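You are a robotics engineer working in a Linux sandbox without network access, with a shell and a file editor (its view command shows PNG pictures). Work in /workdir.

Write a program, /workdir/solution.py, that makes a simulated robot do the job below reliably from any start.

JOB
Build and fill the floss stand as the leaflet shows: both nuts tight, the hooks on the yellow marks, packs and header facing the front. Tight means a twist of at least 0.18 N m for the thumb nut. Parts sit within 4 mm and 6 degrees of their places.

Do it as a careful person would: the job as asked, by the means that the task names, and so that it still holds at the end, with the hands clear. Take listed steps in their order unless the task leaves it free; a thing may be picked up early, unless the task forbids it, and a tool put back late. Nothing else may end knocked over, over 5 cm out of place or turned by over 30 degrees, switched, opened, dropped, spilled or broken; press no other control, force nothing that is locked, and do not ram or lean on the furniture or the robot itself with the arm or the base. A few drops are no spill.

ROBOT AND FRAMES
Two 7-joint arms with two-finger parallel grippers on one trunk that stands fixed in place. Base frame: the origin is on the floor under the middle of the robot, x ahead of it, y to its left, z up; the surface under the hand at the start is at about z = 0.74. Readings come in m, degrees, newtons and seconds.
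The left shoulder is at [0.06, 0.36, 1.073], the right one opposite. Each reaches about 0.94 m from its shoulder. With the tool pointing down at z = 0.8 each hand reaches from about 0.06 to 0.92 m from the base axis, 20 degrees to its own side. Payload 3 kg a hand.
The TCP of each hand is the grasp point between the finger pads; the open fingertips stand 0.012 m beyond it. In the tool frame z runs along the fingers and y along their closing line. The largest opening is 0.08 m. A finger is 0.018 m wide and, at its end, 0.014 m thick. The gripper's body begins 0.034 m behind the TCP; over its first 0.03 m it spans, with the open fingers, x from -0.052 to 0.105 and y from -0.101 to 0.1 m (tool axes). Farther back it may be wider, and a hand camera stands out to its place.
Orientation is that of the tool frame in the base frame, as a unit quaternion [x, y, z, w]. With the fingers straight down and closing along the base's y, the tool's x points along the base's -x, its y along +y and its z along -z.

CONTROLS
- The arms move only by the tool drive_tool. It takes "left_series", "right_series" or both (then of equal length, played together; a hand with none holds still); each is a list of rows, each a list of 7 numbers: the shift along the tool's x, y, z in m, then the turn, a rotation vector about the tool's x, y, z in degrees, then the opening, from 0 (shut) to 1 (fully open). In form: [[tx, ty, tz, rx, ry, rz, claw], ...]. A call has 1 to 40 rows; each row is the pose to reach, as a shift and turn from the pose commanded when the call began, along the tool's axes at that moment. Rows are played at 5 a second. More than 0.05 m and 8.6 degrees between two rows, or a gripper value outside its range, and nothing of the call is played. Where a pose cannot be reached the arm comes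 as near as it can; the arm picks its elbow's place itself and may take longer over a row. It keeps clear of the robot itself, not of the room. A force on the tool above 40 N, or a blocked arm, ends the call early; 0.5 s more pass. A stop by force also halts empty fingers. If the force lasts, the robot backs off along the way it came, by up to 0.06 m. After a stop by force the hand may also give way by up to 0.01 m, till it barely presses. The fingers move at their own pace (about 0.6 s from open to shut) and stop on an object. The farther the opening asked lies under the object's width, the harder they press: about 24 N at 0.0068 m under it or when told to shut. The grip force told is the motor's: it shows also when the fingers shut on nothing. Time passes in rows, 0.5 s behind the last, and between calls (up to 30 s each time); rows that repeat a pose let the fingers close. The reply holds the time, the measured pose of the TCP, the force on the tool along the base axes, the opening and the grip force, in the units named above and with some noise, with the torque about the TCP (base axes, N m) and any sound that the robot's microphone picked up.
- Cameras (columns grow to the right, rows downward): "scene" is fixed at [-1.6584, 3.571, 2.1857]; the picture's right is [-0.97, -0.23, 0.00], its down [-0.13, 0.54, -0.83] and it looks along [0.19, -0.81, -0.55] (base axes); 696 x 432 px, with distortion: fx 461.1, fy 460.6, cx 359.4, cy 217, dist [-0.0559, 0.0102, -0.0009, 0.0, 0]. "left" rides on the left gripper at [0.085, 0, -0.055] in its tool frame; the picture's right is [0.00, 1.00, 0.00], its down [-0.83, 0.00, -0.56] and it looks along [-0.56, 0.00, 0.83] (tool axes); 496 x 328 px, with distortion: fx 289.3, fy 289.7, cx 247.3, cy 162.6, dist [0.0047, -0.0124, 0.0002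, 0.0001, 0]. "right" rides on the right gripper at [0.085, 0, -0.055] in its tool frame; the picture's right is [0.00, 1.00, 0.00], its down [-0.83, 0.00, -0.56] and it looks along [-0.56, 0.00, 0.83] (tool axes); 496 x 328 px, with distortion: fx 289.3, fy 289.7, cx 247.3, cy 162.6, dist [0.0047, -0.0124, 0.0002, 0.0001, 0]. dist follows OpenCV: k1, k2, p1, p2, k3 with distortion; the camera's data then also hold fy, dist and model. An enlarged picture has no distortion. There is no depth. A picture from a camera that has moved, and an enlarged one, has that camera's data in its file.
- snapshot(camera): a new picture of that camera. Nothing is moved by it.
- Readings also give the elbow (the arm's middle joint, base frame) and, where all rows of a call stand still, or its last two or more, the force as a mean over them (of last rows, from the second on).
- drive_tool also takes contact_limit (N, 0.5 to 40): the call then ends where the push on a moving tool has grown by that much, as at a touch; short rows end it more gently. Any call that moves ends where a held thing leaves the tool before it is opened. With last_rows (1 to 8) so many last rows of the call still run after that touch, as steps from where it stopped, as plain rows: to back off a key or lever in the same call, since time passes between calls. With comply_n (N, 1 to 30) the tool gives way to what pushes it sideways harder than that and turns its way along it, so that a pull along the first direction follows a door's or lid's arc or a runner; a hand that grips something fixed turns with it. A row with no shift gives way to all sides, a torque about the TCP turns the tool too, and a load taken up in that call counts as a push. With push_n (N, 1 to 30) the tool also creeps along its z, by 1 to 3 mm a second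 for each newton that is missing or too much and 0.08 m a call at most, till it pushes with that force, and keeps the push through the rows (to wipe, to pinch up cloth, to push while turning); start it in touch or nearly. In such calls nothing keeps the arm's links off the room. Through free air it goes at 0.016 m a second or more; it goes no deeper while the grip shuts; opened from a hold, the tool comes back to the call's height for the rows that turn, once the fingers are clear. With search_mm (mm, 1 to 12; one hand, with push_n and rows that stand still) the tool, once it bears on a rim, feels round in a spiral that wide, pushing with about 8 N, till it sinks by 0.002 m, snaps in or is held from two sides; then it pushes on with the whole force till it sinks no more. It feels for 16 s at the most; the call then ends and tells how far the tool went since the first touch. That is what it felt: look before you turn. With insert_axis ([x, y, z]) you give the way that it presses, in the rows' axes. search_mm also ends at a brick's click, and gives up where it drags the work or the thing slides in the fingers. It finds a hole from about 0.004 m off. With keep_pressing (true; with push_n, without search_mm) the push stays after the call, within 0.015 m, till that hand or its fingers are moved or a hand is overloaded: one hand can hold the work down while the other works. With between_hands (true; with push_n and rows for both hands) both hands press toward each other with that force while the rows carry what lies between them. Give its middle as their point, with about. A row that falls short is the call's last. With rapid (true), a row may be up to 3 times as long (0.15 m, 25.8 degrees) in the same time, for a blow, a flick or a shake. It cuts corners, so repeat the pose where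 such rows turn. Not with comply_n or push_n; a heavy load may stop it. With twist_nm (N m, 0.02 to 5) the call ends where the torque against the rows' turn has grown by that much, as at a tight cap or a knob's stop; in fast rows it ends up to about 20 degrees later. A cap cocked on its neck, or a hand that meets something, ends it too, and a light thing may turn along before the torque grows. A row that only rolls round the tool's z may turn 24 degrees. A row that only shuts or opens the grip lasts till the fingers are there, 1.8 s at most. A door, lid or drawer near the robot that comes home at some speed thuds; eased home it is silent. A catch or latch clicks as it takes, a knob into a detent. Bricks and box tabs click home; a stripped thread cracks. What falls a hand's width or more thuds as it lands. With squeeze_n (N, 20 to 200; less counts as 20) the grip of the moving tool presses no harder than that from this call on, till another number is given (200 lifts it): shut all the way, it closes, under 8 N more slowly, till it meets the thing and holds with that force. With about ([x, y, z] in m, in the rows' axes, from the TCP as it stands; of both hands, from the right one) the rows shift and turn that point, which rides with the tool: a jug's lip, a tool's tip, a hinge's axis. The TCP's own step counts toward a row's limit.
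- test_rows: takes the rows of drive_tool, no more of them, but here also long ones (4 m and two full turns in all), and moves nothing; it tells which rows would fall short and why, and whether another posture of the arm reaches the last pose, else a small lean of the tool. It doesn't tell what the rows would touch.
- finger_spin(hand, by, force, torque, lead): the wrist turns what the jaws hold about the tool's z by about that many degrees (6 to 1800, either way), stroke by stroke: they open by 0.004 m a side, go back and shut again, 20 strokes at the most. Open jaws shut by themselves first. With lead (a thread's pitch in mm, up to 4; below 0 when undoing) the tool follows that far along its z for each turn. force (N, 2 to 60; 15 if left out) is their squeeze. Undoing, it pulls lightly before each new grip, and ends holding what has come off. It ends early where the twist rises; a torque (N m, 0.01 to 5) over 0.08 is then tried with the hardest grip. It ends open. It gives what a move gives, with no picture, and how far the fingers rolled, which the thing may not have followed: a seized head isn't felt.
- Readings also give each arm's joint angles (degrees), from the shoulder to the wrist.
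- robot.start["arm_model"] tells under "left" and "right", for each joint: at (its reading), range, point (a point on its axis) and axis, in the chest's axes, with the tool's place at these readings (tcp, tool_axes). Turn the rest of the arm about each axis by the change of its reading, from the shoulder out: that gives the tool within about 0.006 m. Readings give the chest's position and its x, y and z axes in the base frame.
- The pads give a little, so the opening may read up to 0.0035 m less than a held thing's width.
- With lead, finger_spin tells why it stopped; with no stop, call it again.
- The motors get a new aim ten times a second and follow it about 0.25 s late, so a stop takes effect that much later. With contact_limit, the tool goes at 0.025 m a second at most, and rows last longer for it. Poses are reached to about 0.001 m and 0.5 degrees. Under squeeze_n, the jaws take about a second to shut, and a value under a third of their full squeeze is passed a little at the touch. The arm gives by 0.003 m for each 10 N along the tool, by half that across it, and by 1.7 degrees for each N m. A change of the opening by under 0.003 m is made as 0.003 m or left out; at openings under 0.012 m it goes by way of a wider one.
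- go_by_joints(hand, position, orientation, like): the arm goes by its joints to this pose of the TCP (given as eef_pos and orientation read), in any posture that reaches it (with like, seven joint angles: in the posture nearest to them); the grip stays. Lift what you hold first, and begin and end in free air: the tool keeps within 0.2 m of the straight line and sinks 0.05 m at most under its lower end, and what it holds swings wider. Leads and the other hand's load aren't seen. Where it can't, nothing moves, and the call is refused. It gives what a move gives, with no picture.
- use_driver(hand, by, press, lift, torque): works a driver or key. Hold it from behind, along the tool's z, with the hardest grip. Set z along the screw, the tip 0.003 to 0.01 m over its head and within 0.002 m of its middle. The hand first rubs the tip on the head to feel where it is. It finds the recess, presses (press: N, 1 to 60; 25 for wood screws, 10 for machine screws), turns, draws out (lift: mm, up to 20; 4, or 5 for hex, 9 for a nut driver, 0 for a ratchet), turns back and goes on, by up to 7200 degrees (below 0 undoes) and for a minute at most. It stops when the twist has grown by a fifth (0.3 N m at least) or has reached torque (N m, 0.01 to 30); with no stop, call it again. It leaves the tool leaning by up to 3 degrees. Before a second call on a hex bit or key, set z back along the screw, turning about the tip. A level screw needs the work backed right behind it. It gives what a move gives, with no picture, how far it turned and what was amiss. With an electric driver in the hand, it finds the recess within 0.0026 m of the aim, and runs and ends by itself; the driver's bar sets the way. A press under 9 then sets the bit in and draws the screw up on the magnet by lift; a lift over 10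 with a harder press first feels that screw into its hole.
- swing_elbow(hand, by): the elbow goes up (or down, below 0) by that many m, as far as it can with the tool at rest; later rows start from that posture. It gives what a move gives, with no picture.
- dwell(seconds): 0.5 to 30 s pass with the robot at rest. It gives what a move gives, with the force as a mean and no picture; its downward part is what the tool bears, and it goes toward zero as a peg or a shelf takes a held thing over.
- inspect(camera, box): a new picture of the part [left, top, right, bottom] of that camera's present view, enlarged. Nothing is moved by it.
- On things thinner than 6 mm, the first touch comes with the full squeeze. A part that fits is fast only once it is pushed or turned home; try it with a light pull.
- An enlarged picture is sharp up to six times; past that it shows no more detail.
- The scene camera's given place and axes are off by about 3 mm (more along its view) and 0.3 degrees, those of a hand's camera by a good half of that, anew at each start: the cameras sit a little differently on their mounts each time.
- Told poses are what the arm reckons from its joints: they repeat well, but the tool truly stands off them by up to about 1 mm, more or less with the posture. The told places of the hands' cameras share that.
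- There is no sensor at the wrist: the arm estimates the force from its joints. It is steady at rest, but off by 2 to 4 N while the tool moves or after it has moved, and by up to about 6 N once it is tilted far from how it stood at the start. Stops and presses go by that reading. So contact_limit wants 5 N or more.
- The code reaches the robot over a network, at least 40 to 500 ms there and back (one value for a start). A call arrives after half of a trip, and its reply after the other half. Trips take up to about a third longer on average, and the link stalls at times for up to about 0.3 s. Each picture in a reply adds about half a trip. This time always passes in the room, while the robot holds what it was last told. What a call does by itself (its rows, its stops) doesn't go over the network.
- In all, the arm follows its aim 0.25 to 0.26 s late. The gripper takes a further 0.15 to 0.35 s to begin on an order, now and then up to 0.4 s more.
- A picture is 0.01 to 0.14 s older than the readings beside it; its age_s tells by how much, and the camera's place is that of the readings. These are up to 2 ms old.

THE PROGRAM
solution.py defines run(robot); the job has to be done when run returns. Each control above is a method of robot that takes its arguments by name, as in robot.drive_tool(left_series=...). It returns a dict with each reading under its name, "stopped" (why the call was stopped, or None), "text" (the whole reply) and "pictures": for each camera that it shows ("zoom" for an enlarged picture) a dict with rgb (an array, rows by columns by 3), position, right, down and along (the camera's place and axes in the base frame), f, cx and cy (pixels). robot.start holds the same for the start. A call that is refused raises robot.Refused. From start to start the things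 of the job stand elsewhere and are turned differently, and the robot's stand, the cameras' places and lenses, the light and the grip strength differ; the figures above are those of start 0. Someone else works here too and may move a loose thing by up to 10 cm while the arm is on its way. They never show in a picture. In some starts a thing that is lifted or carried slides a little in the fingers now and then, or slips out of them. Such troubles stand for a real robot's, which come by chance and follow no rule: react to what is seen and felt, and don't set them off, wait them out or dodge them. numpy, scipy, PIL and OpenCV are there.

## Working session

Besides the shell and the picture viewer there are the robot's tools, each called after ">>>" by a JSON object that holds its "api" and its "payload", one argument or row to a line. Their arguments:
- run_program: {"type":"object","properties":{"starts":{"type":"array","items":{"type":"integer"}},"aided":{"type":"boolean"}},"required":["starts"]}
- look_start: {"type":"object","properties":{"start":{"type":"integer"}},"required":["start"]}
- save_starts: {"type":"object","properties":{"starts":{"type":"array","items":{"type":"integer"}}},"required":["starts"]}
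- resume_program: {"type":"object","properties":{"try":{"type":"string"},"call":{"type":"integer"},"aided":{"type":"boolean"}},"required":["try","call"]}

Start 0 reads:
time_s: 0.0
left_eef_pos: [0.5902, 0.2988, 1.0216]
left_orientation: [0.0, 1.0, 0.0, 0.001]
left_ft_force: [0.0, 0.0, 0.0]
left_ft_torque: [0.0, 0.0, 0.0]
left_width: 0.08
left_finger_force: 0.1
left_joint angles: [4.6, 0.7, 2.0, 125.4, -0.1, 53.8, 6.6]
left_elbow: [0.1461, 0.3501, 1.388]
right_eef_pos: [0.5273, -0.2869, 0.9874]
right_orientation: [0.004, 1.0, 0.002, 0.001]
right_ft_force: [0.0, 0.0, 0.0]
right_ft_torque: [0.0, 0.0, 0.0]
right_width: 0.08
right_finger_force: 0.0
right_joint angles: [4.8, -6.2, 4.1, 139.2, 0.8, 46.9, 8.7]
right_elbow: [0.1069, -0.35, 1.3958]
chest position: [0.0001, -0.0, 1.0729]
chest axes: [[1.0, -0.0004, 0.0], [0.0004, 1.0, 0.0], [0.0, 0.0, 1.0]]
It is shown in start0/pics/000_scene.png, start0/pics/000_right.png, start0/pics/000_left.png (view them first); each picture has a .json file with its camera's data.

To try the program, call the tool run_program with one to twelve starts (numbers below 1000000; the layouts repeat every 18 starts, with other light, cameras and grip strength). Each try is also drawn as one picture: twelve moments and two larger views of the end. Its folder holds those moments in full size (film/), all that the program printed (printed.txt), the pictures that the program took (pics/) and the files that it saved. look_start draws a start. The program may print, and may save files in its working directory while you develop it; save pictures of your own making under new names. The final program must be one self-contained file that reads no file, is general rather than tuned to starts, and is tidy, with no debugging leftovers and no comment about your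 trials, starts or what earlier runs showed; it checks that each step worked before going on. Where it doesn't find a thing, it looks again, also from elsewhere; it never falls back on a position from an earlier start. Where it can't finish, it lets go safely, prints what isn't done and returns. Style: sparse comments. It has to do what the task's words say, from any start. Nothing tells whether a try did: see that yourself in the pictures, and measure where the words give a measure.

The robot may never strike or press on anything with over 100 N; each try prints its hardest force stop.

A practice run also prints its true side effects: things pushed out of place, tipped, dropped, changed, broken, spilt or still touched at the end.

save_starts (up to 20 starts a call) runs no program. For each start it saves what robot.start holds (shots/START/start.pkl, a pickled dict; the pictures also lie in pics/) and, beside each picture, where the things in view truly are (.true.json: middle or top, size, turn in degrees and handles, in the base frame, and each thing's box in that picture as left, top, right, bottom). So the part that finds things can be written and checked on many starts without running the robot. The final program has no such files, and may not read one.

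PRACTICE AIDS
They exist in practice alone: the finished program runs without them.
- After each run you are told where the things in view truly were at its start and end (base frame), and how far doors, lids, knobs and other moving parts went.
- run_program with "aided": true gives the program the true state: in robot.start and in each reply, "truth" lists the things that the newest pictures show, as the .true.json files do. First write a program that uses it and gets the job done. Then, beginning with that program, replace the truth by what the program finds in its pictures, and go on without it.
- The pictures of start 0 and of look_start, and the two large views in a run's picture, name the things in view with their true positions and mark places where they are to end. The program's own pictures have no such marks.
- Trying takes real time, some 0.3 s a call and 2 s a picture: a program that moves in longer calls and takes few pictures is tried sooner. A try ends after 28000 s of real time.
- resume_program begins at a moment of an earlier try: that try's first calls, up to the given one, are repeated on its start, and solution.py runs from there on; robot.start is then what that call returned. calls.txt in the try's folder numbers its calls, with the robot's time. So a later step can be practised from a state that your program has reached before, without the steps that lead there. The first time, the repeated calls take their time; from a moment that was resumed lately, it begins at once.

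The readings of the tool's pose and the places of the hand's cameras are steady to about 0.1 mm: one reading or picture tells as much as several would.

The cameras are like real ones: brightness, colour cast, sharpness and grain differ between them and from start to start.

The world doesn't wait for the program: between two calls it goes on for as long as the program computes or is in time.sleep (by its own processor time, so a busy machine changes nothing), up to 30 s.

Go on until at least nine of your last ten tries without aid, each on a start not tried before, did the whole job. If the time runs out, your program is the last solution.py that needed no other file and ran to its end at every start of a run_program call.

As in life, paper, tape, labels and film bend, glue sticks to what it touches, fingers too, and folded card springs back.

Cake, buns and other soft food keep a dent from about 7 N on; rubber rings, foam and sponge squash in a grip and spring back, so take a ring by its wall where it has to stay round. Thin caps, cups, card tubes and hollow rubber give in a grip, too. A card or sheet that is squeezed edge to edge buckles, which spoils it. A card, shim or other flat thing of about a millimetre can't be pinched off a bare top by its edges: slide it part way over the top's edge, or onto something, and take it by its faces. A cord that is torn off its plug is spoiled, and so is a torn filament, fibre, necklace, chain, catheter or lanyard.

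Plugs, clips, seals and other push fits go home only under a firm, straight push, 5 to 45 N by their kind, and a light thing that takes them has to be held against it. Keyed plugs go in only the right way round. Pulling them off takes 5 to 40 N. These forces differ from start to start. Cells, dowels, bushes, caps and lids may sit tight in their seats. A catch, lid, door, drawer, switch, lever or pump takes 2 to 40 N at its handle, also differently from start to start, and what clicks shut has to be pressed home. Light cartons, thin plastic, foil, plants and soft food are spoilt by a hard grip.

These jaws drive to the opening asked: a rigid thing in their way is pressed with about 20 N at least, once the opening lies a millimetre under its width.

```bash
cd /workdir; ls -laR . | head -50; cat start0/pics/*.json; nproc; free -g; python -c "import cv2,scipy,numpy;print(cv2.__version__,scipy.__version__,numpy.__version__)"
```

```text
.:
total 16
drwxr-xr-x  4 agent agent 4096 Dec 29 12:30 .
drwxr-xr-x 22 root  root  4096 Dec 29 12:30 ..
drwxr-xr-x  2 agent agent 4096 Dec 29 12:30 pics
drwxr-xr-x  3 agent agent 4096 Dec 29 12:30 start0

./pics:
total 8
drwxr-xr-x 2 agent agent 4096 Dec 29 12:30 .
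drwxr-xr-x 4 agent agent 4096 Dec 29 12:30 ..

./start0:
total 12
drwxr-xr-x 3 agent agent 4096 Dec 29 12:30 .
drwxr-xr-x 4 agent agent 4096 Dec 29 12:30 ..
drwxr-xr-x 2 agent agent 4096 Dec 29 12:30 pics

./start0/pics:
total 892
drwxr-xr-x 2 agent agent   4096 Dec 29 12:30 .
drwxr-xr-x 3 agent agent   4096 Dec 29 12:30 ..
-rw-r--r-- 1 agent agent    273 Jan  1  1970 000_left.json
-rw-r--r-- 1 agent agent 228989 Jan  1  1970 000_left.png
-rw-r--r-- 1 agent agent    274 Jan  1  1970 000_right.json
-rw-r--r-- 1 agent agent 230582 Jan  1  1970 000_right.png
-rw-r--r-- 1 agent agent    273 Jan  1  1970 000_scene.json
-rw-r--r-- 1 agent agent 426484 Jan  1  1970 000_scene.png
{"position": [0.5054, 0.2997, 1.0751], "right": [-0.0005, 1.0, 0.0013], "down": [0.8258, -0.0003, 0.5641], "along": [0.564, 0.0014, -0.8258], "f": 289.3, "cx": 247.3, "cy": 162.6, "fy": 289.7, "dist": [0.0047, -0.0124, 0.0002, 0.0001, 0], "model": "radial", "age_s": 0.024}{"position": [0.4429, -0.2854, 1.0417], "right": [0.0064, 1.0, 0.0037], "down": [0.826, -0.0073, 0.5636], "along": [0.5636, -0.0006, -0.8261], "f": 289.3, "cx": 247.3, "cy": 162.6, "fy": 289.7, "dist": [0.0047, -0.0124, 0.0002, 0.0001, 0], "model": "radial", "age_s": 0.029}{"position": [-1.6584, 3.571, 2.1857], "right": [-0.9726, -0.2326, 0.0], "down": [-0.129, 0.5396, -0.832], "along": [0.1935, -0.8092, -0.5548], "f": 461.1, "cx": 359.4, "cy": 217.0, "fy": 460.6, "dist": [-0.0559, 0.0102, -0.0009, 0.0, 0], "model": "radial", "age_s": 0.039}2
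               total        used        free      shared  buff/cache   available
Mem:               3           0           3           0           0           3
Swap:              0           0           0
4.12.0 1.16.1 2.3.5
```

View /workdir/start0/pics/000_scene.png

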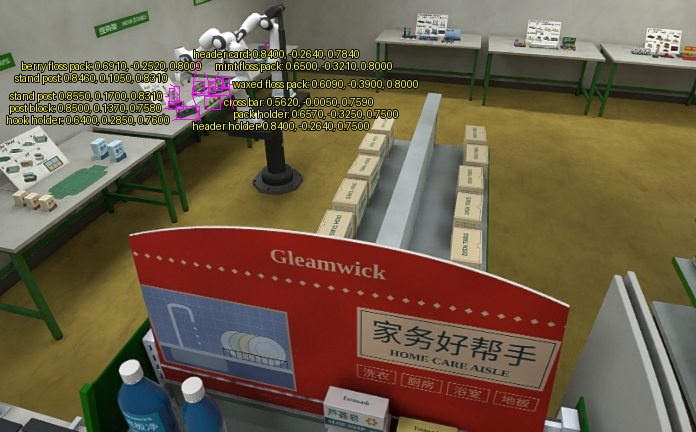

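View /workdir/start0/pics/000_right.png

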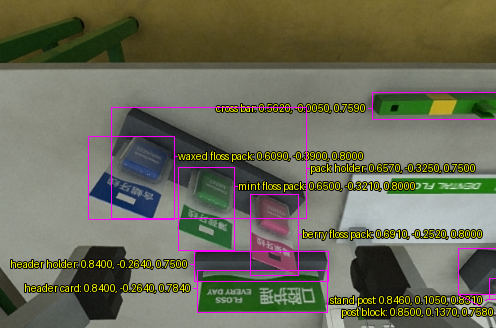

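View /workdir/start0/pics/000_left.png

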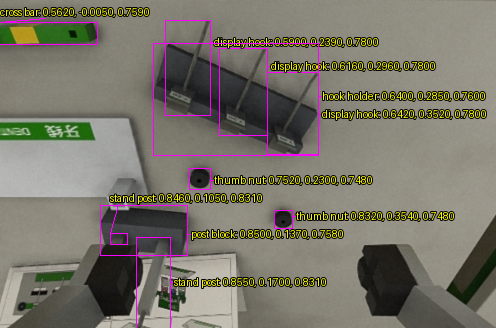

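>>> {"api": "save_starts", "payload": {
  "starts": [0,1,2,3,4,5,6,7,8,9,10,11,12,13,14,15,16,17]
}}

```text
shots/0: start.pkl, pics/000_scene.true.json, pics/000_right.true.json, pics/000_left.true.json
shots/1: start.pkl, pics/000_scene.true.json, pics/000_right.true.json, pics/000_left.true.json
shots/2: start.pkl, pics/000_scene.true.json, pics/000_right.true.json, pics/000_left.true.json
shots/3: start.pkl, pics/000_scene.true.json, pics/000_right.true.json, pics/000_left.true.json
shots/4: start.pkl, pics/000_scene.true.json, pics/000_right.true.json, pics/000_left.true.json
shots/5: start.pkl, pics/000_scene.true.json, pics/000_right.true.json, pics/000_left.true.json
shots/6: start.pkl, pics/000_scene.true.json, pics/000_right.true.json, pics/000_left.true.json
shots/7: start.pkl, pics/000_scene.true.json, pics/000_right.true.json, pics/000_left.true.json
shots/8: start.pkl, pics/000_scene.true.json, pics/000_right.true.json, pics/000_left.true.json
shots/9: start.pkl, pics/000_scene.true.json, pics/000_right.true.json, pics/000_left.true.json
shots/10: start.pkl, pics/000_scene.true.json, pics/000_right.true.json, pics/000_left.true.json
shots/11: start.pkl, pics/000_scene.true.json, pics/000_right.true.json, pics/000_left.true.json
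shots/12: start.pkl, pics/000_scene.true.json, pics/000_right.true.json, pics/000_left.true.json
shots/13: start.pkl, pics/000_scene.true.json, pics/000_right.true.json, pics/000_left.true.json
shots/14: start.pkl, pics/000_scene.true.json, pics/000_right.true.json, pics/000_left.true.json
shots/15: start.pkl, pics/000_scene.true.json, pics/000_right.true.json, pics/000_left.true.json
shots/16: start.pkl, pics/000_scene.true.json, pics/000_right.true.json, pics/000_left.true.json
shots/17: start.pkl, pics/000_scene.true.json, pics/000_right.true.json, pics/000_left.true.json
```

```bash
cd /workdir; ls shots/0 shots/0/pics; for c in scene left right; do echo $c; cat shots/0/pics/000_$c.true.json; echo; done; python -c "
import pickle
d=pickle.load(open('shots/0/start.pkl','rb'))
for k,v in d.items():
    if k=='pictures':
        for c,p in v.items(): print(c,{a:(b if a!='rgb' else b.shape) for a,b in p.items()})
    else: print(k,':',v)
"
```

```text
shots/0:
pics
start.pkl

shots/0/pics:
000_left.json
000_left.png
000_left.true.json
000_right.json
000_right.png
000_right.true.json
000_scene.json
000_scene.png
000_scene.true.json
scene
{"time_s": 0.0, "things": [{"name": "stand post", "centre": [0.855, 0.17, 0.831], "size": [0.015, 0.015, 0.171], "yaw": -97.0, "tilt": 0, "foot_top_z": [0.746, 0.917], "box": [169, 88, 174, 104]}, {"name": "stand post", "centre": [0.846, 0.105, 0.831], "size": [0.015, 0.015, 0.171], "yaw": -97.0, "tilt": 0, "foot_top_z": [0.746, 0.917], "box": [174, 86, 179, 102]}, {"name": "cross bar", "centre": [0.562, -0.005, 0.759], "size": [0.28, 0.016, 0.038], "yaw": -89.0, "tilt": 0, "foot_top_z": [0.74, 0.778], "box": [204, 96, 220, 109]}, {"name": "display hook", "centre": [0.642, 0.352, 0.78], "size": [0.024, 0.097, 0.044], "yaw": -114.0, "tilt":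 4, "foot_top_z": [0.755, 0.805]}, {"name": "display hook", "centre": [0.616, 0.296, 0.78], "size": [0.024, 0.097, 0.044], "yaw": -114.0, "tilt": 4, "foot_top_z": [0.755, 0.805]}, {"name": "display hook", "centre": [0.59, 0.239, 0.78], "size": [0.024, 0.097, 0.044], "yaw": -114.0, "tilt": 4, "foot_top_z": [0.755, 0.805]}, {"name": "mint floss pack", "centre": [0.65, -0.321, 0.8], "size": [0.056, 0.015, 0.112], "yaw": -121.0, "tilt": 1, "foot_top_z": [0.744, 0.856], "box": [215, 79, 222, 90]}, {"name": "waxed floss pack", "centre": [0.609, -0.39, 0.8], "size": [0.056, 0.015, 0.112], "yaw": -121.0, "tilt": 1, "foot_top_z": [0.744, 0.856], "box": [223, 77, 229, 88]}, {"name": "berry floss pack", "centre": [0.691, -0.252, 0.8], "size": [0.056, 0.015, 0.112], "yaw": -121.0, "tilt": 1, "foot_top_z": [0.744, 0.856], "box": [208, 81, 215, 92]}, {"name": "header card", "centre": [0.84, -0.264, 0.784], "size": [0.18, 0.003, 0.08], "yaw": -90.0, "tilt": 0, "foot_top_z": [0.744, 0.824], "box": [193, 81, 204, 93]}, {"name": "thumb nut", "centre": [0.752, 0.23, 0.748], "size": [0.028, 0.028, 0.016], "yaw": -121.0, "tilt": 0, "foot_top_z": [0.74, 0.756]}, {"name": "thumb nut", "centre": [0.832, 0.354, 0.748], "size": [0.028, 0.028, 0.016], "yaw": -110.0, "tilt": 0, "foot_top_z": [0.74, 0.756]}, {"name": "pack holder", "centre": [0.657, -0.325, 0.75], "size": [0.235, 0.06, 0.02], "yaw": -121.0, "tilt": 0, "foot_top_z": [0.74, 0.76], "box": [208, 87, 229, 95]}, {"name": "hook holder", "centre": [0.64, 0.285, 0.76], "size": [0.19, 0.06, 0.04], "yaw": -114.0, "tilt": 0, "foot_top_z": [0.74, 0.78], "box": [176, 106, 199, 119]}, {"name": "header holder", "centre": [0.84, -0.264, 0.75], "size": [0.205, 0.05, 0.02], "yaw": -90.0, "tilt": 0, "foot_top_z": [0.74, 0.76], "box": [192, 87, 208, 95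]}, {"name": "post block", "centre": [0.85, 0.137, 0.758], "size": [0.12, 0.06, 0.036], "yaw": -97.0, "tilt": 0, "foot_top_z": [0.74, 0.776], "box": [168, 101, 183, 109]}]}
left
{"time_s": 0.0, "things": [{"name": "stand post", "centre": [0.855, 0.17, 0.831], "size": [0.015, 0.015, 0.171], "yaw": -97.0, "tilt": 0, "foot_top_z": [0.746, 0.917], "box": [136, 237, 170, 330]}, {"name": "stand post", "centre": [0.846, 0.105, 0.831], "size": [0.015, 0.015, 0.171], "yaw": -97.0, "tilt": 0, "foot_top_z": [0.746, 0.917], "box": [110, 233, 127, 244]}, {"name": "cross bar", "centre": [0.562, -0.005, 0.759], "size": [0.28, 0.016, 0.038], "yaw": -89.0, "tilt": 0, "foot_top_z": [0.74, 0.778], "box": [-7, 22, 97, 44]}, {"name": "display hook", "centre": [0.642, 0.352, 0.78], "size": [0.024, 0.097, 0.044], "yaw": -114.0, "tilt": 4, "foot_top_z": [0.755, 0.805], "box": [267, 72, 318, 154]}, {"name": "display hook", "centre": [0.616, 0.296, 0.78], "size": [0.024, 0.097, 0.044], "yaw": -114.0, "tilt": 4, "foot_top_z": [0.755, 0.805], "box": [219, 48, 267, 135]}, {"name": "display hook", "centre": [0.59, 0.239, 0.78], "size": [0.024, 0.097, 0.044], "yaw": -114.0, "tilt": 4, "foot_top_z": [0.755, 0.805], "box": [165, 20, 210, 115]}, {"name": "mint floss pack", "centre": [0.65, -0.321, 0.8], "size": [0.056, 0.015, 0.112], "yaw": -121.0, "tilt": 1, "foot_top_z": [0.744, 0.856]}, {"name": "waxed floss pack", "centre": [0.609, -0.39, 0.8], "size": [0.056, 0.015, 0.112], "yaw": -121.0, "tilt": 1, "foot_top_z": [0.744, 0.856]}, {"name": "berry floss pack", "centre": [0.691, -0.252, 0.8], "size": [0.056, 0.015, 0.112], "yaw": -121.0, "tilt": 1, "foot_top_z": [0.744, 0.856]}, {"name": "header card", "centre": [0.84, -0.264, 0.784], "size": [0.18, 0.003, 0.08], "yaw": -90.0, "tilt": 0, "foot_top_z":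 [0.744, 0.824]}, {"name": "thumb nut", "centre": [0.752, 0.23, 0.748], "size": [0.028, 0.028, 0.016], "yaw": -121.0, "tilt": 0, "foot_top_z": [0.74, 0.756], "box": [189, 168, 210, 189]}, {"name": "thumb nut", "centre": [0.832, 0.354, 0.748], "size": [0.028, 0.028, 0.016], "yaw": -110.0, "tilt": 0, "foot_top_z": [0.74, 0.756], "box": [274, 210, 292, 228]}, {"name": "pack holder", "centre": [0.657, -0.325, 0.75], "size": [0.235, 0.06, 0.02], "yaw": -121.0, "tilt": 0, "foot_top_z": [0.74, 0.76]}, {"name": "hook holder", "centre": [0.64, 0.285, 0.76], "size": [0.19, 0.06, 0.04], "yaw": -114.0, "tilt": 0, "foot_top_z": [0.74, 0.78], "box": [153, 43, 318, 155]}, {"name": "header holder", "centre": [0.84, -0.264, 0.75], "size": [0.205, 0.05, 0.02], "yaw": -90.0, "tilt": 0, "foot_top_z": [0.74, 0.76]}, {"name": "post block", "centre": [0.85, 0.137, 0.758], "size": [0.12, 0.06, 0.036], "yaw": -97.0, "tilt": 0, "foot_top_z": [0.74, 0.776], "box": [100, 205, 187, 255]}]}
right
{"time_s": 0.0, "things": [{"name": "stand post", "centre": [0.855, 0.17, 0.831], "size": [0.015, 0.015, 0.171], "yaw": -97.0, "tilt": 0, "foot_top_z": [0.746, 0.917]}, {"name": "stand post", "centre": [0.846, 0.105, 0.831], "size": [0.015, 0.015, 0.171], "yaw": -97.0, "tilt": 0, "foot_top_z": [0.746, 0.917], "box": [489, 278, 502, 299]}, {"name": "cross bar", "centre": [0.562, -0.005, 0.759], "size": [0.28, 0.016, 0.038], "yaw": -89.0, "tilt": 0, "foot_top_z": [0.74, 0.778], "box": [372, 92, 502, 119]}, {"name": "display hook", "centre": [0.642, 0.352, 0.78], "size": [0.024, 0.097, 0.044], "yaw": -114.0, "tilt": 4, "foot_top_z": [0.755, 0.805]}, {"name": "display hook", "centre": [0.616, 0.296, 0.78], "size": [0.024, 0.097, 0.044], "yaw": -114.0, "tilt": 4, "foot_top_z": [0.755, 0.805]}, {"name": "display hook",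 "centre": [0.59, 0.239, 0.78], "size": [0.024, 0.097, 0.044], "yaw": -114.0, "tilt": 4, "foot_top_z": [0.755, 0.805]}, {"name": "mint floss pack", "centre": [0.65, -0.321, 0.8], "size": [0.056, 0.015, 0.112], "yaw": -121.0, "tilt": 1, "foot_top_z": [0.744, 0.856], "box": [178, 167, 234, 250]}, {"name": "waxed floss pack", "centre": [0.609, -0.39, 0.8], "size": [0.056, 0.015, 0.112], "yaw": -121.0, "tilt": 1, "foot_top_z": [0.744, 0.856], "box": [88, 136, 174, 219]}, {"name": "berry floss pack", "centre": [0.691, -0.252, 0.8], "size": [0.056, 0.015, 0.112], "yaw": -121.0, "tilt": 1, "foot_top_z": [0.744, 0.856], "box": [250, 194, 298, 275]}, {"name": "header card", "centre": [0.84, -0.264, 0.784], "size": [0.18, 0.003, 0.08], "yaw": -90.0, "tilt": 0, "foot_top_z": [0.744, 0.824], "box": [197, 270, 327, 312]}, {"name": "thumb nut", "centre": [0.752, 0.23, 0.748], "size": [0.028, 0.028, 0.016], "yaw": -121.0, "tilt": 0, "foot_top_z": [0.74, 0.756]}, {"name": "thumb nut", "centre": [0.832, 0.354, 0.748], "size": [0.028, 0.028, 0.016], "yaw": -110.0, "tilt": 0, "foot_top_z": [0.74, 0.756]}, {"name": "pack holder", "centre": [0.657, -0.325, 0.75], "size": [0.235, 0.06, 0.02], "yaw": -121.0, "tilt": 0, "foot_top_z": [0.74, 0.76], "box": [111, 107, 306, 218]}, {"name": "hook holder", "centre": [0.64, 0.285, 0.76], "size": [0.19, 0.06, 0.04], "yaw": -114.0, "tilt": 0, "foot_top_z": [0.74, 0.78]}, {"name": "header holder", "centre": [0.84, -0.264, 0.75], "size": [0.205, 0.05, 0.02], "yaw": -90.0, "tilt": 0, "foot_top_z": [0.74, 0.76], "box": [194, 251, 328, 281]}, {"name": "post block", "centre": [0.85, 0.137, 0.758], "size": [0.12, 0.06, 0.036], "yaw": -97.0, "tilt": 0, "foot_top_z": [0.74, 0.776], "box": [458, 248, 502, 294]}]}
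stopped : None
text : time_s: 0.0
left_eef_pos: [0.5902, 0.2988, 1.0216]
left_orientation: [0.0, 1.0, 0.0, 0.001]
left_ft_force: [0.0, 0.0, 0.0]
left_ft_torque: [0.0, 0.0, 0.0]
left_width: 0.08
left_finger_force: 0.1
left_joint angles: [4.6, 0.7, 2.0, 125.4, -0.1, 53.8, 6.6]
left_elbow: [0.1461, 0.3501, 1.388]
right_eef_pos: [0.5273, -0.2869, 0.9874]
right_orientation: [0.004, 1.0, 0.002, 0.001]
right_ft_force: [0.0, 0.0, 0.0]
right_ft_torque: [0.0, 0.0, 0.0]
right_width: 0.08
right_finger_force: 0.0
right_joint angles: [4.8, -6.2, 4.1, 139.2, 0.8, 46.9, 8.7]
right_elbow: [0.1069, -0.35, 1.3958]
chest position: [0.0001, -0.0, 1.0729]
chest axes: [[1.0, -0.0004, 0.0], [0.0004, 1.0, 0.0], [0.0, 0.0, 1.0]]
time_s : 0.0
left_eef_pos : [0.5902, 0.2988, 1.0216]
left_orientation : [0.0, 1.0, 0.0, 0.001]
left_ft_force : [0.0, 0.0, 0.0]
left_ft_torque : [0.0, 0.0, 0.0]
left_width : 0.08
left_finger_force : 0.1
left_joint angles : [4.6, 0.7, 2.0, 125.4, -0.1, 53.8, 6.6]
left_elbow : [0.1461, 0.3501, 1.388]
right_eef_pos : [0.5273, -0.2869, 0.9874]
right_orientation : [0.004, 1.0, 0.002, 0.001]
right_ft_force : [0.0, 0.0, 0.0]
right_ft_torque : [0.0, 0.0, 0.0]
right_width : 0.08
right_finger_force : 0.0
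right_joint angles : [4.8, -6.2, 4.1, 139.2, 0.8, 46.9, 8.7]
right_elbow : [0.1069, -0.35, 1.3958]
chest position : [0.0001, -0.0, 1.0729]
chest axes : [[1.0, -0.0004, 0.0], [0.0004, 1.0, 0.0], [0.0, 0.0, 1.0]]
scene {'position': array([-1.6584,  3.571 ,  2.1857]), 'right': array([-0.9726, -0.2326,  0.    ]), 'down': array([-0.129 ,  0.5396, -0.832 ]), 'along': array([ 0.1935, -0.8092, -0.5548]), 'f': 461.1, 'cx': 359.4, 'cy': 217.0, 'fy': 460.6, 'dist': array([-0.0559,  0.0102, -0.0009,  0.    ,  0.    ]), 'model': 'radial', 'age_s': 0.039, 'rgb': (432, 696, 3)}
right {'position': array([ 0.4429, -0.2854,  1.0417]), 'right': array([0.0064, 1.    , 0.0037]), 'down': array([ 0.826 , -0.0073,  0.5636]), 'along': array([ 5.636e-01, -6.000e-04, -8.261e-01]), 'f': 289.3, 'cx': 247.3, 'cy': 162.6, 'fy': 289.7, 'dist': array([ 0.0047, -0.0124,  0.0002,  0.0001,  0.    ]), 'model': 'radial', 'age_s': 0.029, 'rgb': (328, 496, 3)}
left {'position': array([0.5054, 0.2997, 1.0751]), 'right': array([-5.0e-04,  1.0e+00,  1.3e-03]), 'down': array([ 8.258e-01, -3.000e-04,  5.641e-01]), 'along': array([ 0.564 ,  0.0014, -0.8258]), 'f': 289.3, 'cx': 247.3, 'cy': 162.6, 'fy': 289.7, 'dist': array([ 0.0047, -0.0124,  0.0002,  0.0001,  0.    ]), 'model': 'radial', 'age_s': 0.024, 'rgb': (328, 496, 3)}
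arm_model : {'left': {'at': [4.57, 0.7, 2.0, 125.38, -0.07, 53.84, 6.63], 'range': [[-164.0, 164.0], [-99.0, 99.0], [-164.0, 164.0], [6.0, 174.0], [-164.0, 164.0], [-33.0, 179.0], [-209.0, 119.0]], 'point': [[0.06, 0.36, 0.0], [0.06, 0.36, 0.0], [0.0639, 0.3597, 0.316], [0.1458, 0.3503, 0.315], [0.5024, 0.3091, 0.1555], [0.5024, 0.3091, 0.1555], [0.5899, 0.2991, 0.0486]], 'axis': [[0.0, 0.0, -1.0], [0.0796, 0.9968, 0.0], [-0.0123, 0.001, -0.9999], [0.1144, 0.9934, -0.0004], [-0.8028, 0.0927, 0.589], [0.1151, 0.9934, 0.0006], [-0.0014, -0.0005, 1.0]], 'slides': [False, False, False, False, False, False, False], 'tcp': [0.5901, 0.2991, -0.0514], 'tool_axes': [[-1.0, -0.0002, -0.0014], [-0.0002, 1.0, 0.0005], [0.0014, 0.0005, -1.0]]}, 'right': {'at': [4.81, -6.21, 4.06, 139.24, 0.83, 46.87, 8.66], 'range': [[-164.0, 164.0], [-99.0, 99.0], [-164.0, 164.0], [6.0, 174.0], [-164.0, 164.0], [-33.0, 179.0], [-209.0, 119.0]], 'point': [[0.06, -0.36, 0.0], [0.06, -0.36, 0.0], [0.0259, -0.3629, 0.3141], [0.107, -0.3502, 0.323], [0.4401, -0.2999, 0.1212], [0.4401, -0.2999, 0.1212], [0.5273, -0.2869, 0.0143]], 'axis': [[0.0, 0.0, 1.0], [-0.0839, 0.9965, 0.0], [-0.1078, -0.0091, 0.9941], [-0.1538, 0.9881, -0.0077], [0.7229, 0.1072, -0.6826], [-0.1441, 0.9896, 0.0029], [0.001, 0.0031, -1.0]], 'slides': [False, False, False, False, False, False, False], 'tcp': [0.5274, -0.2866, -0.0857], 'tool_axes': [[-1.0, 0.0066, -0.001], [0.0066, 1.0, 0.0031], [0.001, 0.0031, -1.0]]}}
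```

```bash
cd /workdir; mkdir -p v; python -c "
import pickle,json,numpy as np,cv2
for g in range(3):
    rows=[]
    for s in range(g*6,g*6+6):
        d=pickle.load(open(f'shots/{s}/start.pkl','rb'))
        a=np.hstack([d['left']['rgb'][::-1,::-1],d['right']['rgb'][::-1,::-1]])[:,:,::-1].copy()
        cv2.putText(a,str(s),(5,25),0,0.9,(0,0,255),2)
        rows.append(a)
    cv2.imwrite(f'v/st{g}.png',np.vstack([np.hstack(rows[i:i+2]) for i in (0,2,4)]))
for s in range(18):
    d=pickle.load(open(f'shots/{s}/start.pkl','rb'))
    T={}
    print('==',s,d['left_eef_pos'],d['right_eef_pos'],d['chest position'],d['scene']['position'], d['left']['f'], d['left']['rgb'].shape)
    t=json.load(open(f'shots/{s}/pics/000_left.true.json'))['things']
    for x in t: print('  ',x['name'],x['centre'],x['size'],x['yaw'],x['tilt'])
" > v/all.txt; head -120 v/all.txt
```

```text
Traceback (most recent call last):
  File "<string>", line 7, in <module>
    a=np.hstack([d['left']['rgb'][::-1,::-1],d['right']['rgb'][::-1,::-1]])[:,:,::-1].copy()
                 ~^^^^^^^^
KeyError: 'left'
```

View /workdir/v/st0.png

```text
The path /workdir/v/st0.png does not exist. Please provide a valid path.
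```

```bash
cd /workdir; mkdir -p v; python -c "
import pickle,json,numpy as np,cv2
for g in range(3):
    rows=[]
    for s in range(g*6,g*6+6):
        d=pickle.load(open(f'shots/{s}/start.pkl','rb'))['pictures']
        a=np.hstack([d['left']['rgb'][::-1,::-1],d['right']['rgb'][::-1,::-1]])[:,:,::-1].copy()
        cv2.putText(a,str(s),(5,25),0,0.9,(0,0,255),2)
        rows.append(a)
    cv2.imwrite(f'v/st{g}.png',np.vstack([np.hstack(rows[i:i+2]) for i in (0,2,4)]))
for s in range(18):
    d=pickle.load(open(f'shots/{s}/start.pkl','rb'));p=d['pictures']
    T={}
    print('==',s,d['left_eef_pos'],d['right_eef_pos'],d['chest position'],p['scene']['position'], p['left']['f'], p['left']['rgb'].shape)
    t=json.load(open(f'shots/{s}/pics/000_left.true.json'))['things']
    for x in t: print('  ',x['name'],x['centre'],x['size'],x['yaw'],x['tilt'])
" > v/all.txt; head -120 v/all.txt; grep == v/all.txt
```

```text
== 0 [0.5902, 0.2988, 1.0216] [0.5273, -0.2869, 0.9874] [0.0001, -0.0, 1.0729] [-1.6584  3.571   2.1857] 289.3 (328, 496, 3)
   stand post [0.855, 0.17, 0.831] [0.015, 0.015, 0.171] -97.0 0
   stand post [0.846, 0.105, 0.831] [0.015, 0.015, 0.171] -97.0 0
   cross bar [0.562, -0.005, 0.759] [0.28, 0.016, 0.038] -89.0 0
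   display hook [0.642, 0.352, 0.78] [0.024, 0.097, 0.044] -114.0 4
   display hook [0.616, 0.296, 0.78] [0.024, 0.097, 0.044] -114.0 4
   display hook [0.59, 0.239, 0.78] [0.024, 0.097, 0.044] -114.0 4
   mint floss pack [0.65, -0.321, 0.8] [0.056, 0.015, 0.112] -121.0 1
   waxed floss pack [0.609, -0.39, 0.8] [0.056, 0.015, 0.112] -121.0 1
   berry floss pack [0.691, -0.252, 0.8] [0.056, 0.015, 0.112] -121.0 1
   header card [0.84, -0.264, 0.784] [0.18, 0.003, 0.08] -90.0 0
   thumb nut [0.752, 0.23, 0.748] [0.028, 0.028, 0.016] -121.0 0
   thumb nut [0.832, 0.354, 0.748] [0.028, 0.028, 0.016] -110.0 0
   pack holder [0.657, -0.325, 0.75] [0.235, 0.06, 0.02] -121.0 0
   hook holder [0.64, 0.285, 0.76] [0.19, 0.06, 0.04] -114.0 0
   header holder [0.84, -0.264, 0.75] [0.205, 0.05, 0.02] -90.0 0
   post block [0.85, 0.137, 0.758] [0.12, 0.06, 0.036] -97.0 0
== 1 [0.6151, 0.2992, 1.0788] [0.5447, -0.2528, 1.0347] [0.0, 0.0, 1.0731] [-1.1763  4.2455  1.8333] 289.3 (328, 496, 3)
   stand post [0.833, 0.29, 0.831] [0.015, 0.015, 0.171] -78.0 0
   stand post [0.847, 0.225, 0.831] [0.015, 0.015, 0.171] -78.0 0
   cross bar [0.582, -0.051, 0.759] [0.28, 0.016, 0.038] -88.0 0
   display hook [0.648, 0.394, 0.78] [0.024, 0.097, 0.044] -88.0 4
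   display hook [0.65, 0.332, 0.78] [0.024, 0.097, 0.044] -88.0 4
   display hook [0.653, 0.27, 0.78] [0.024, 0.097, 0.044] -88.0 4
   mint floss pack [0.724, -0.321, 0.8] [0.056, 0.015, 0.112] -87.0 1
   waxed floss pack [0.729, -0.401, 0.8] [0.056, 0.015, 0.112] -87.0 1
   berry floss pack [0.72, -0.241, 0.8] [0.056, 0.015, 0.112] -87.0 1
   header card [0.867, -0.192, 0.784] [0.18, 0.003, 0.08] -83.0 0
   thumb nut [0.938, 0.316, 0.748] [0.028, 0.028, 0.016] -64.0 0
   thumb nut [0.823, 0.41, 0.748] [0.028, 0.028, 0.016] -91.0 0
   hook holder [0.677, 0.333, 0.76] [0.19, 0.06, 0.04] -88.0 0
   pack holder [0.732, -0.321, 0.75] [0.235, 0.06, 0.02] -87.0 0
   post block [0.84, 0.257, 0.758] [0.12, 0.06, 0.036] -78.0 0
   stand base [0.725, 0.0, 0.764] [0.3, 0.13, 0.048] -90.0 0
== 2 [0.4547, 0.7309, 1.0057] [0.6065, -0.2276, 1.0036] [0.0001, -0.0, 1.0729] [-0.376   4.6935  2.2136] 289.3 (328, 496, 3)
   stand post [0.855, 0.286, 0.831] [0.015, 0.015, 0.171] -63.0 0
   stand post [0.885, 0.227, 0.831] [0.015, 0.015, 0.171] -63.0 0
   cross bar [0.609, -0.001, 0.759] [0.28, 0.016, 0.038] -81.0 0
   display hook [0.693, 0.372, 0.78] [0.024, 0.097, 0.044] -117.0 4
   mint floss pack [0.612, -0.302, 0.8] [0.056, 0.015, 0.112] -88.0 1
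   waxed floss pack [0.615, -0.382, 0.8] [0.056, 0.015, 0.112] -88.0 1
   berry floss pack [0.61, -0.222, 0.8] [0.056, 0.015, 0.112] -88.0 1
   header card [0.831, -0.325, 0.784] [0.18, 0.003, 0.08] -92.0 0
   pack holder [0.62, -0.302, 0.75] [0.235, 0.06, 0.02] -88.0 0
   header holder [0.831, -0.325, 0.75] [0.205, 0.05, 0.02] -92.0 0
   stand base [0.725, 0.0, 0.764] [0.3, 0.13, 0.048] -90.0 0
== 3 [0.569, 0.2894, 1.0014] [0.5587, -0.2621, 1.0856] [0.0, 0.0001, 1.0731] [-1.1527  4.253   1.8832] 289.3 (328, 496, 3)
   stand post [0.817, 0.288, 0.831] [0.015, 0.015, 0.171] -88.0 0
   stand post [0.82, 0.222, 0.831] [0.015, 0.015, 0.171] -88.0 0
   cross bar [0.623, 0.021, 0.759] [0.28, 0.016, 0.038] -86.0 0
   display hook [0.677, 0.345, 0.78] [0.024, 0.097, 0.044] -96.0 4
   display hook [0.67, 0.283, 0.78] [0.024, 0.097, 0.044] -96.0 4
   display hook [0.663, 0.222, 0.78] [0.024, 0.097, 0.044] -96.0 4
   mint floss pack [0.648, -0.319, 0.8] [0.056, 0.015, 0.112] -93.0 1
   waxed floss pack [0.644, -0.399, 0.8] [0.056, 0.015, 0.112] -93.0 1
   berry floss pack [0.651, -0.239, 0.8] [0.056, 0.015, 0.112] -93.0 1
   header card [0.793, -0.331, 0.784] [0.18, 0.003, 0.08] -99.0 0
   thumb nut [0.918, 0.376, 0.748] [0.028, 0.028, 0.016] -82.0 0
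   thumb nut [0.845, 0.403, 0.748] [0.028, 0.028, 0.016] -53.0 0
   hook holder [0.696, 0.28, 0.76] [0.19, 0.06, 0.04] -96.0 0
   post block [0.819, 0.255, 0.758] [0.12, 0.06, 0.036] -88.0 0
   pack holder [0.656, -0.32, 0.75] [0.235, 0.06, 0.02] -93.0 0
   header holder [0.793, -0.331, 0.75] [0.205, 0.05, 0.02] -99.0 0
== 4 [0.5637, 0.2294, 1.0089] [0.6296, -0.1874, 1.0359] [0.0001, -0.0001, 1.073] [-1.0966  4.2741  1.703 ] 289.3 (328, 496, 3)
   stand post [0.835, 0.269, 0.831] [0.015, 0.015, 0.171] -112.0 0
   stand post [0.811, 0.208, 0.831] [0.015, 0.015, 0.171] -112.0 0
   cross bar [0.59, -0.083, 0.759] [0.28, 0.016, 0.038] -86.0 0
   display hook [0.668, 0.359, 0.78] [0.024, 0.097, 0.044] -85.0 4
   display hook [0.673, 0.297, 0.78] [0.024, 0.097, 0.044] -85.0 4
   display hook [0.678, 0.235, 0.78] [0.024, 0.097, 0.044] -85.0 4
   mint floss pack [0.722, -0.303, 0.8] [0.056, 0.015, 0.112] -92.0 1
   waxed floss pack [0.719, -0.383, 0.8] [0.056, 0.015, 0.112] -92.0 1
   berry floss pack [0.725, -0.223, 0.8] [0.056, 0.015, 0.112] -92.0 1
   header card [0.871, -0.277, 0.784] [0.18, 0.003, 0.08] -108.0 0
   thumb nut [0.758, 0.431, 0.748] [0.028, 0.028, 0.016] -120.0 0
   thumb nut [0.822, 0.351, 0.748] [0.028, 0.028, 0.016] -105.0 0
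   hook holder [0.699, 0.299, 0.76] [0.19, 0.06, 0.04] -85.0 0
   pack holder [0.73, -0.303, 0.75] [0.235, 0.06, 0.02] -92.0 0
   stand base [0.725, 0.0, 0.764] [0.3, 0.13, 0.048] -90.0 0
   post block [0.823, 0.239, 0.758] [0.12, 0.06, 0.036] -112.0 0
== 5 [0.4903, 0.2457, 1.0867] [0.5896, -0.2815, 1.0526] [-0.0002, 0.0, 1.073] [-0.886   4.6753  2.0481] 289.3 (328, 496, 3)
   stand post [0.837, 0.286, 0.831] [0.015, 0.015, 0.171] -101.0 0
   stand post [0.824, 0.221, 0.831] [0.015, 0.015, 0.171] -101.0 0
   cross bar [0.612, 0.065, 0.759] [0.28, 0.016, 0.038] -95.0 0
   display hook [0.69, 0.332, 0.78] [0.024, 0.097, 0.044] -82.0 4
   display hook [0.698, 0.27, 0.78] [0.024, 0.097, 0.044] -82.0 4
   display hook [0.706, 0.209, 0.78] [0.024, 0.097, 0.044] -82.0 4
   mint floss pack [0.719, -0.348, 0.8] [0.056, 0.015, 0.112] -102.0 1
   waxed floss pack [0.702, -0.426, 0.8] [0.056, 0.015, 0.112] -102.0 1
   berry floss pack [0.736, -0.27, 0.8] [0.056, 0.015, 0.112] -102.0 1
   header card [0.901, -0.251, 0.784] [0.18, 0.003, 0.08] -95.0 0
   thumb nut [0.739, 0.417, 0.748] [0.028, 0.028, 0.016] -91.0 0
   thumb nut [0.843, 0.38, 0.748] [0.028, 0.028, 0.016] -119.0 0
   pack holder [0.727, -0.35, 0.75] [0.235, 0.06, 0.02] -102.0 0
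   hook holder [0.724, 0.274, 0.76] [0.19, 0.06, 0.04] -82.0 0
   header holder [0.901, -0.251, 0.75] [0.205, 0.05, 0.02] -95.0 0
   stand base [0.725, 0.0, 0.764] [0.3, 0.13, 0.048] -90.0 0
== 6 [0.5246, 0.2368, 1.03] [0.5545, -0.2615, 1.0115] [-0.0001, -0.0001, 1.0731] [-1.0674  4.2832  1.8828] 289.3 (328, 496, 3)
   stand post [0.919, 0.235, 0.831] [0.015, 0.015, 0.171] -113.0 0
   stand post [0.893, 0.174, 0.831] [0.015, 0.015, 0.171] -113.0 0
   cross bar [0.588, -0.016, 0.759] [0.28, 0.016, 0.038] -78.0 0
   display hook [0.599, 0.351, 0.78] [0.024, 0.097, 0.044] -75.0 4
   display hook [0.615, 0.291, 0.78] [0.024, 0.097, 0.044] -75.0 4
   display hook [0.631, 0.231, 0.78] [0.024, 0.097, 0.044] -75.0 4
   mint floss pack [0.622, -0.332, 0.8] [0.056, 0.015, 0.112] -110.0 1
   waxed floss pack [0.594, -0.407, 0.8] [0.056, 0.015, 0.112] -110.0 1
   berry floss pack [0.65, -0.257, 0.8] [0.056, 0.015, 0.112] -110.0 1
   header card [0.797, -0.32, 0.784] [0.18, 0.003, 0.08] -81.0 0
   thumb nut [0.762, 0.43, 0.748] [0.028, 0.028, 0.016] -114.0 0
   thumb nut [0.748, 0.325, 0.748] [0.028, 0.028, 0.016] -62.0 0
   pack holder [0.63, -0.335, 0.75] [0.235, 0.06, 0.02] -110.0 0
   hook holder [0.641, 0.298, 0.76] [0.19, 0.06, 0.04] -75.0 0
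   header holder [0.797, -0.32, 0.75] [0.205, 0.05, 0.02] -81.0 0
   stand base [0.725, 0.0, 0.764] [0.3, 0.13, 0.048] -90.0 0
== 7 [0.5866, 0.2706, 1.0737] [0.6202, -0.247, 1.0293] [0.0001, 0.0001, 1.073] [ 0.2779 -2.0861  1.8518] 289.3 (328, 496, 3)
   stand post [0.812, 0.291, 0.831] [0.015, 0.015, 0.171] -54.0 0
   stand post [0.851, 0.237, 0.831] [0.015, 0.015, 0.171] -54.0 0
   cross bar [0.61, -0.05, 0.759] [0.28, 0.016, 0.038] -91.0 0
   display hook [0.592, 0.35, 0.78] [0.024, 0.097, 0.044] -92.0 4
   display hook [0.589, 0.288, 0.78] [0.024, 0.097, 0.044] -92.0 4
== 0 [0.5902, 0.2988, 1.0216] [0.5273, -0.2869, 0.9874] [0.0001, -0.0, 1.0729] [-1.6584  3.571   2.1857] 289.3 (328, 496, 3)
== 1 [0.6151, 0.2992, 1.0788] [0.5447, -0.2528, 1.0347] [0.0, 0.0, 1.0731] [-1.1763  4.2455  1.8333] 289.3 (328, 496, 3)
== 2 [0.4547, 0.7309, 1.0057] [0.6065, -0.2276, 1.0036] [0.0001, -0.0, 1.0729] [-0.376   4.6935  2.2136] 289.3 (328, 496, 3)
== 3 [0.569, 0.2894, 1.0014] [0.5587, -0.2621, 1.0856] [0.0, 0.0001, 1.0731] [-1.1527  4.253   1.8832] 289.3 (328, 496, 3)
== 4 [0.5637, 0.2294, 1.0089] [0.6296, -0.1874, 1.0359] [0.0001, -0.0001, 1.073] [-1.0966  4.2741  1.703 ] 289.3 (328, 496, 3)
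== 5 [0.4903, 0.2457, 1.0867] [0.5896, -0.2815, 1.0526] [-0.0002, 0.0, 1.073] [-0.886   4.6753  2.0481] 289.3 (328, 496, 3)
== 6 [0.5246, 0.2368, 1.03] [0.5545, -0.2615, 1.0115] [-0.0001, -0.0001, 1.0731] [-1.0674  4.2832  1.8828] 289.3 (328, 496, 3)
== 7 [0.5866, 0.2706, 1.0737] [0.6202, -0.247, 1.0293] [0.0001, 0.0001, 1.073] [ 0.2779 -2.0861  1.8518] 289.3 (328, 496, 3)
== 8 [0.5138, 0.158, 1.0403] [0.4792, -0.2468, 0.9787] [0.0, 0.0001, 1.0731] [-0.5993  4.6716  2.2863] 289.3 (328, 496, 3)
== 9 [0.6367, 0.2317, 1.0305] [0.5306, -0.1918, 1.0869] [0.0, -0.0, 1.0731] [-1.1481  4.6656  1.9883] 289.3 (328, 496, 3)
== 10 [0.5624, 0.2209, 0.9992] [0.601, -0.3082, 1.0423] [0.0001, -0.0001, 1.0729] [-1.4239  4.0483  2.2712] 289.3 (328, 496, 3)
== 11 [0.6311, 0.2107, 1.0448] [0.6056, -0.2327, 1.0642] [-0.0001, 0.0001, 1.073] [-0.632  -2.1361  1.8935] 289.3 (328, 496, 3)
== 12 [0.6253, 0.2815, 1.0379] [0.5782, -0.2587, 0.9811] [0.0001, 0.0, 1.0731] [-0.0242 -2.603   1.8304] 289.3 (328, 496, 3)
== 13 [0.6442, 0.2242, 0.982] [0.6354, -0.2519, 1.0082] [-0.0001, 0.0002, 1.073] [-1.0711  3.7379  2.3432] 289.3 (328, 496, 3)
== 14 [0.5463, 0.2024, 0.9926] [0.5336, -0.2943, 1.0609] [-0.0002, 0.0002, 1.073] [-0.8458  4.3495  1.9407] 289.3 (328, 496, 3)
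== 15 [0.5142, 0.2682, 1.0182] [0.5877, -0.2294, 1.0075] [0.0003, -0.0001, 1.0729] [-1.4499  3.8004  1.7539] 289.3 (328, 496, 3)
== 16 [0.6004, 0.3358, 1.0783] [0.5594, -0.1982, 0.9929] [0.0001, -0.0001, 1.073] [ 0.0134 -1.6528  2.0317] 289.3 (328, 496, 3)
== 17 [0.5655, 0.1983, 1.0484] [0.5341, -0.2052, 0.9924] [0.0001, 0.0003, 1.0731] [-0.6022  5.2804  1.9536] 289.3 (328, 496, 3)
```

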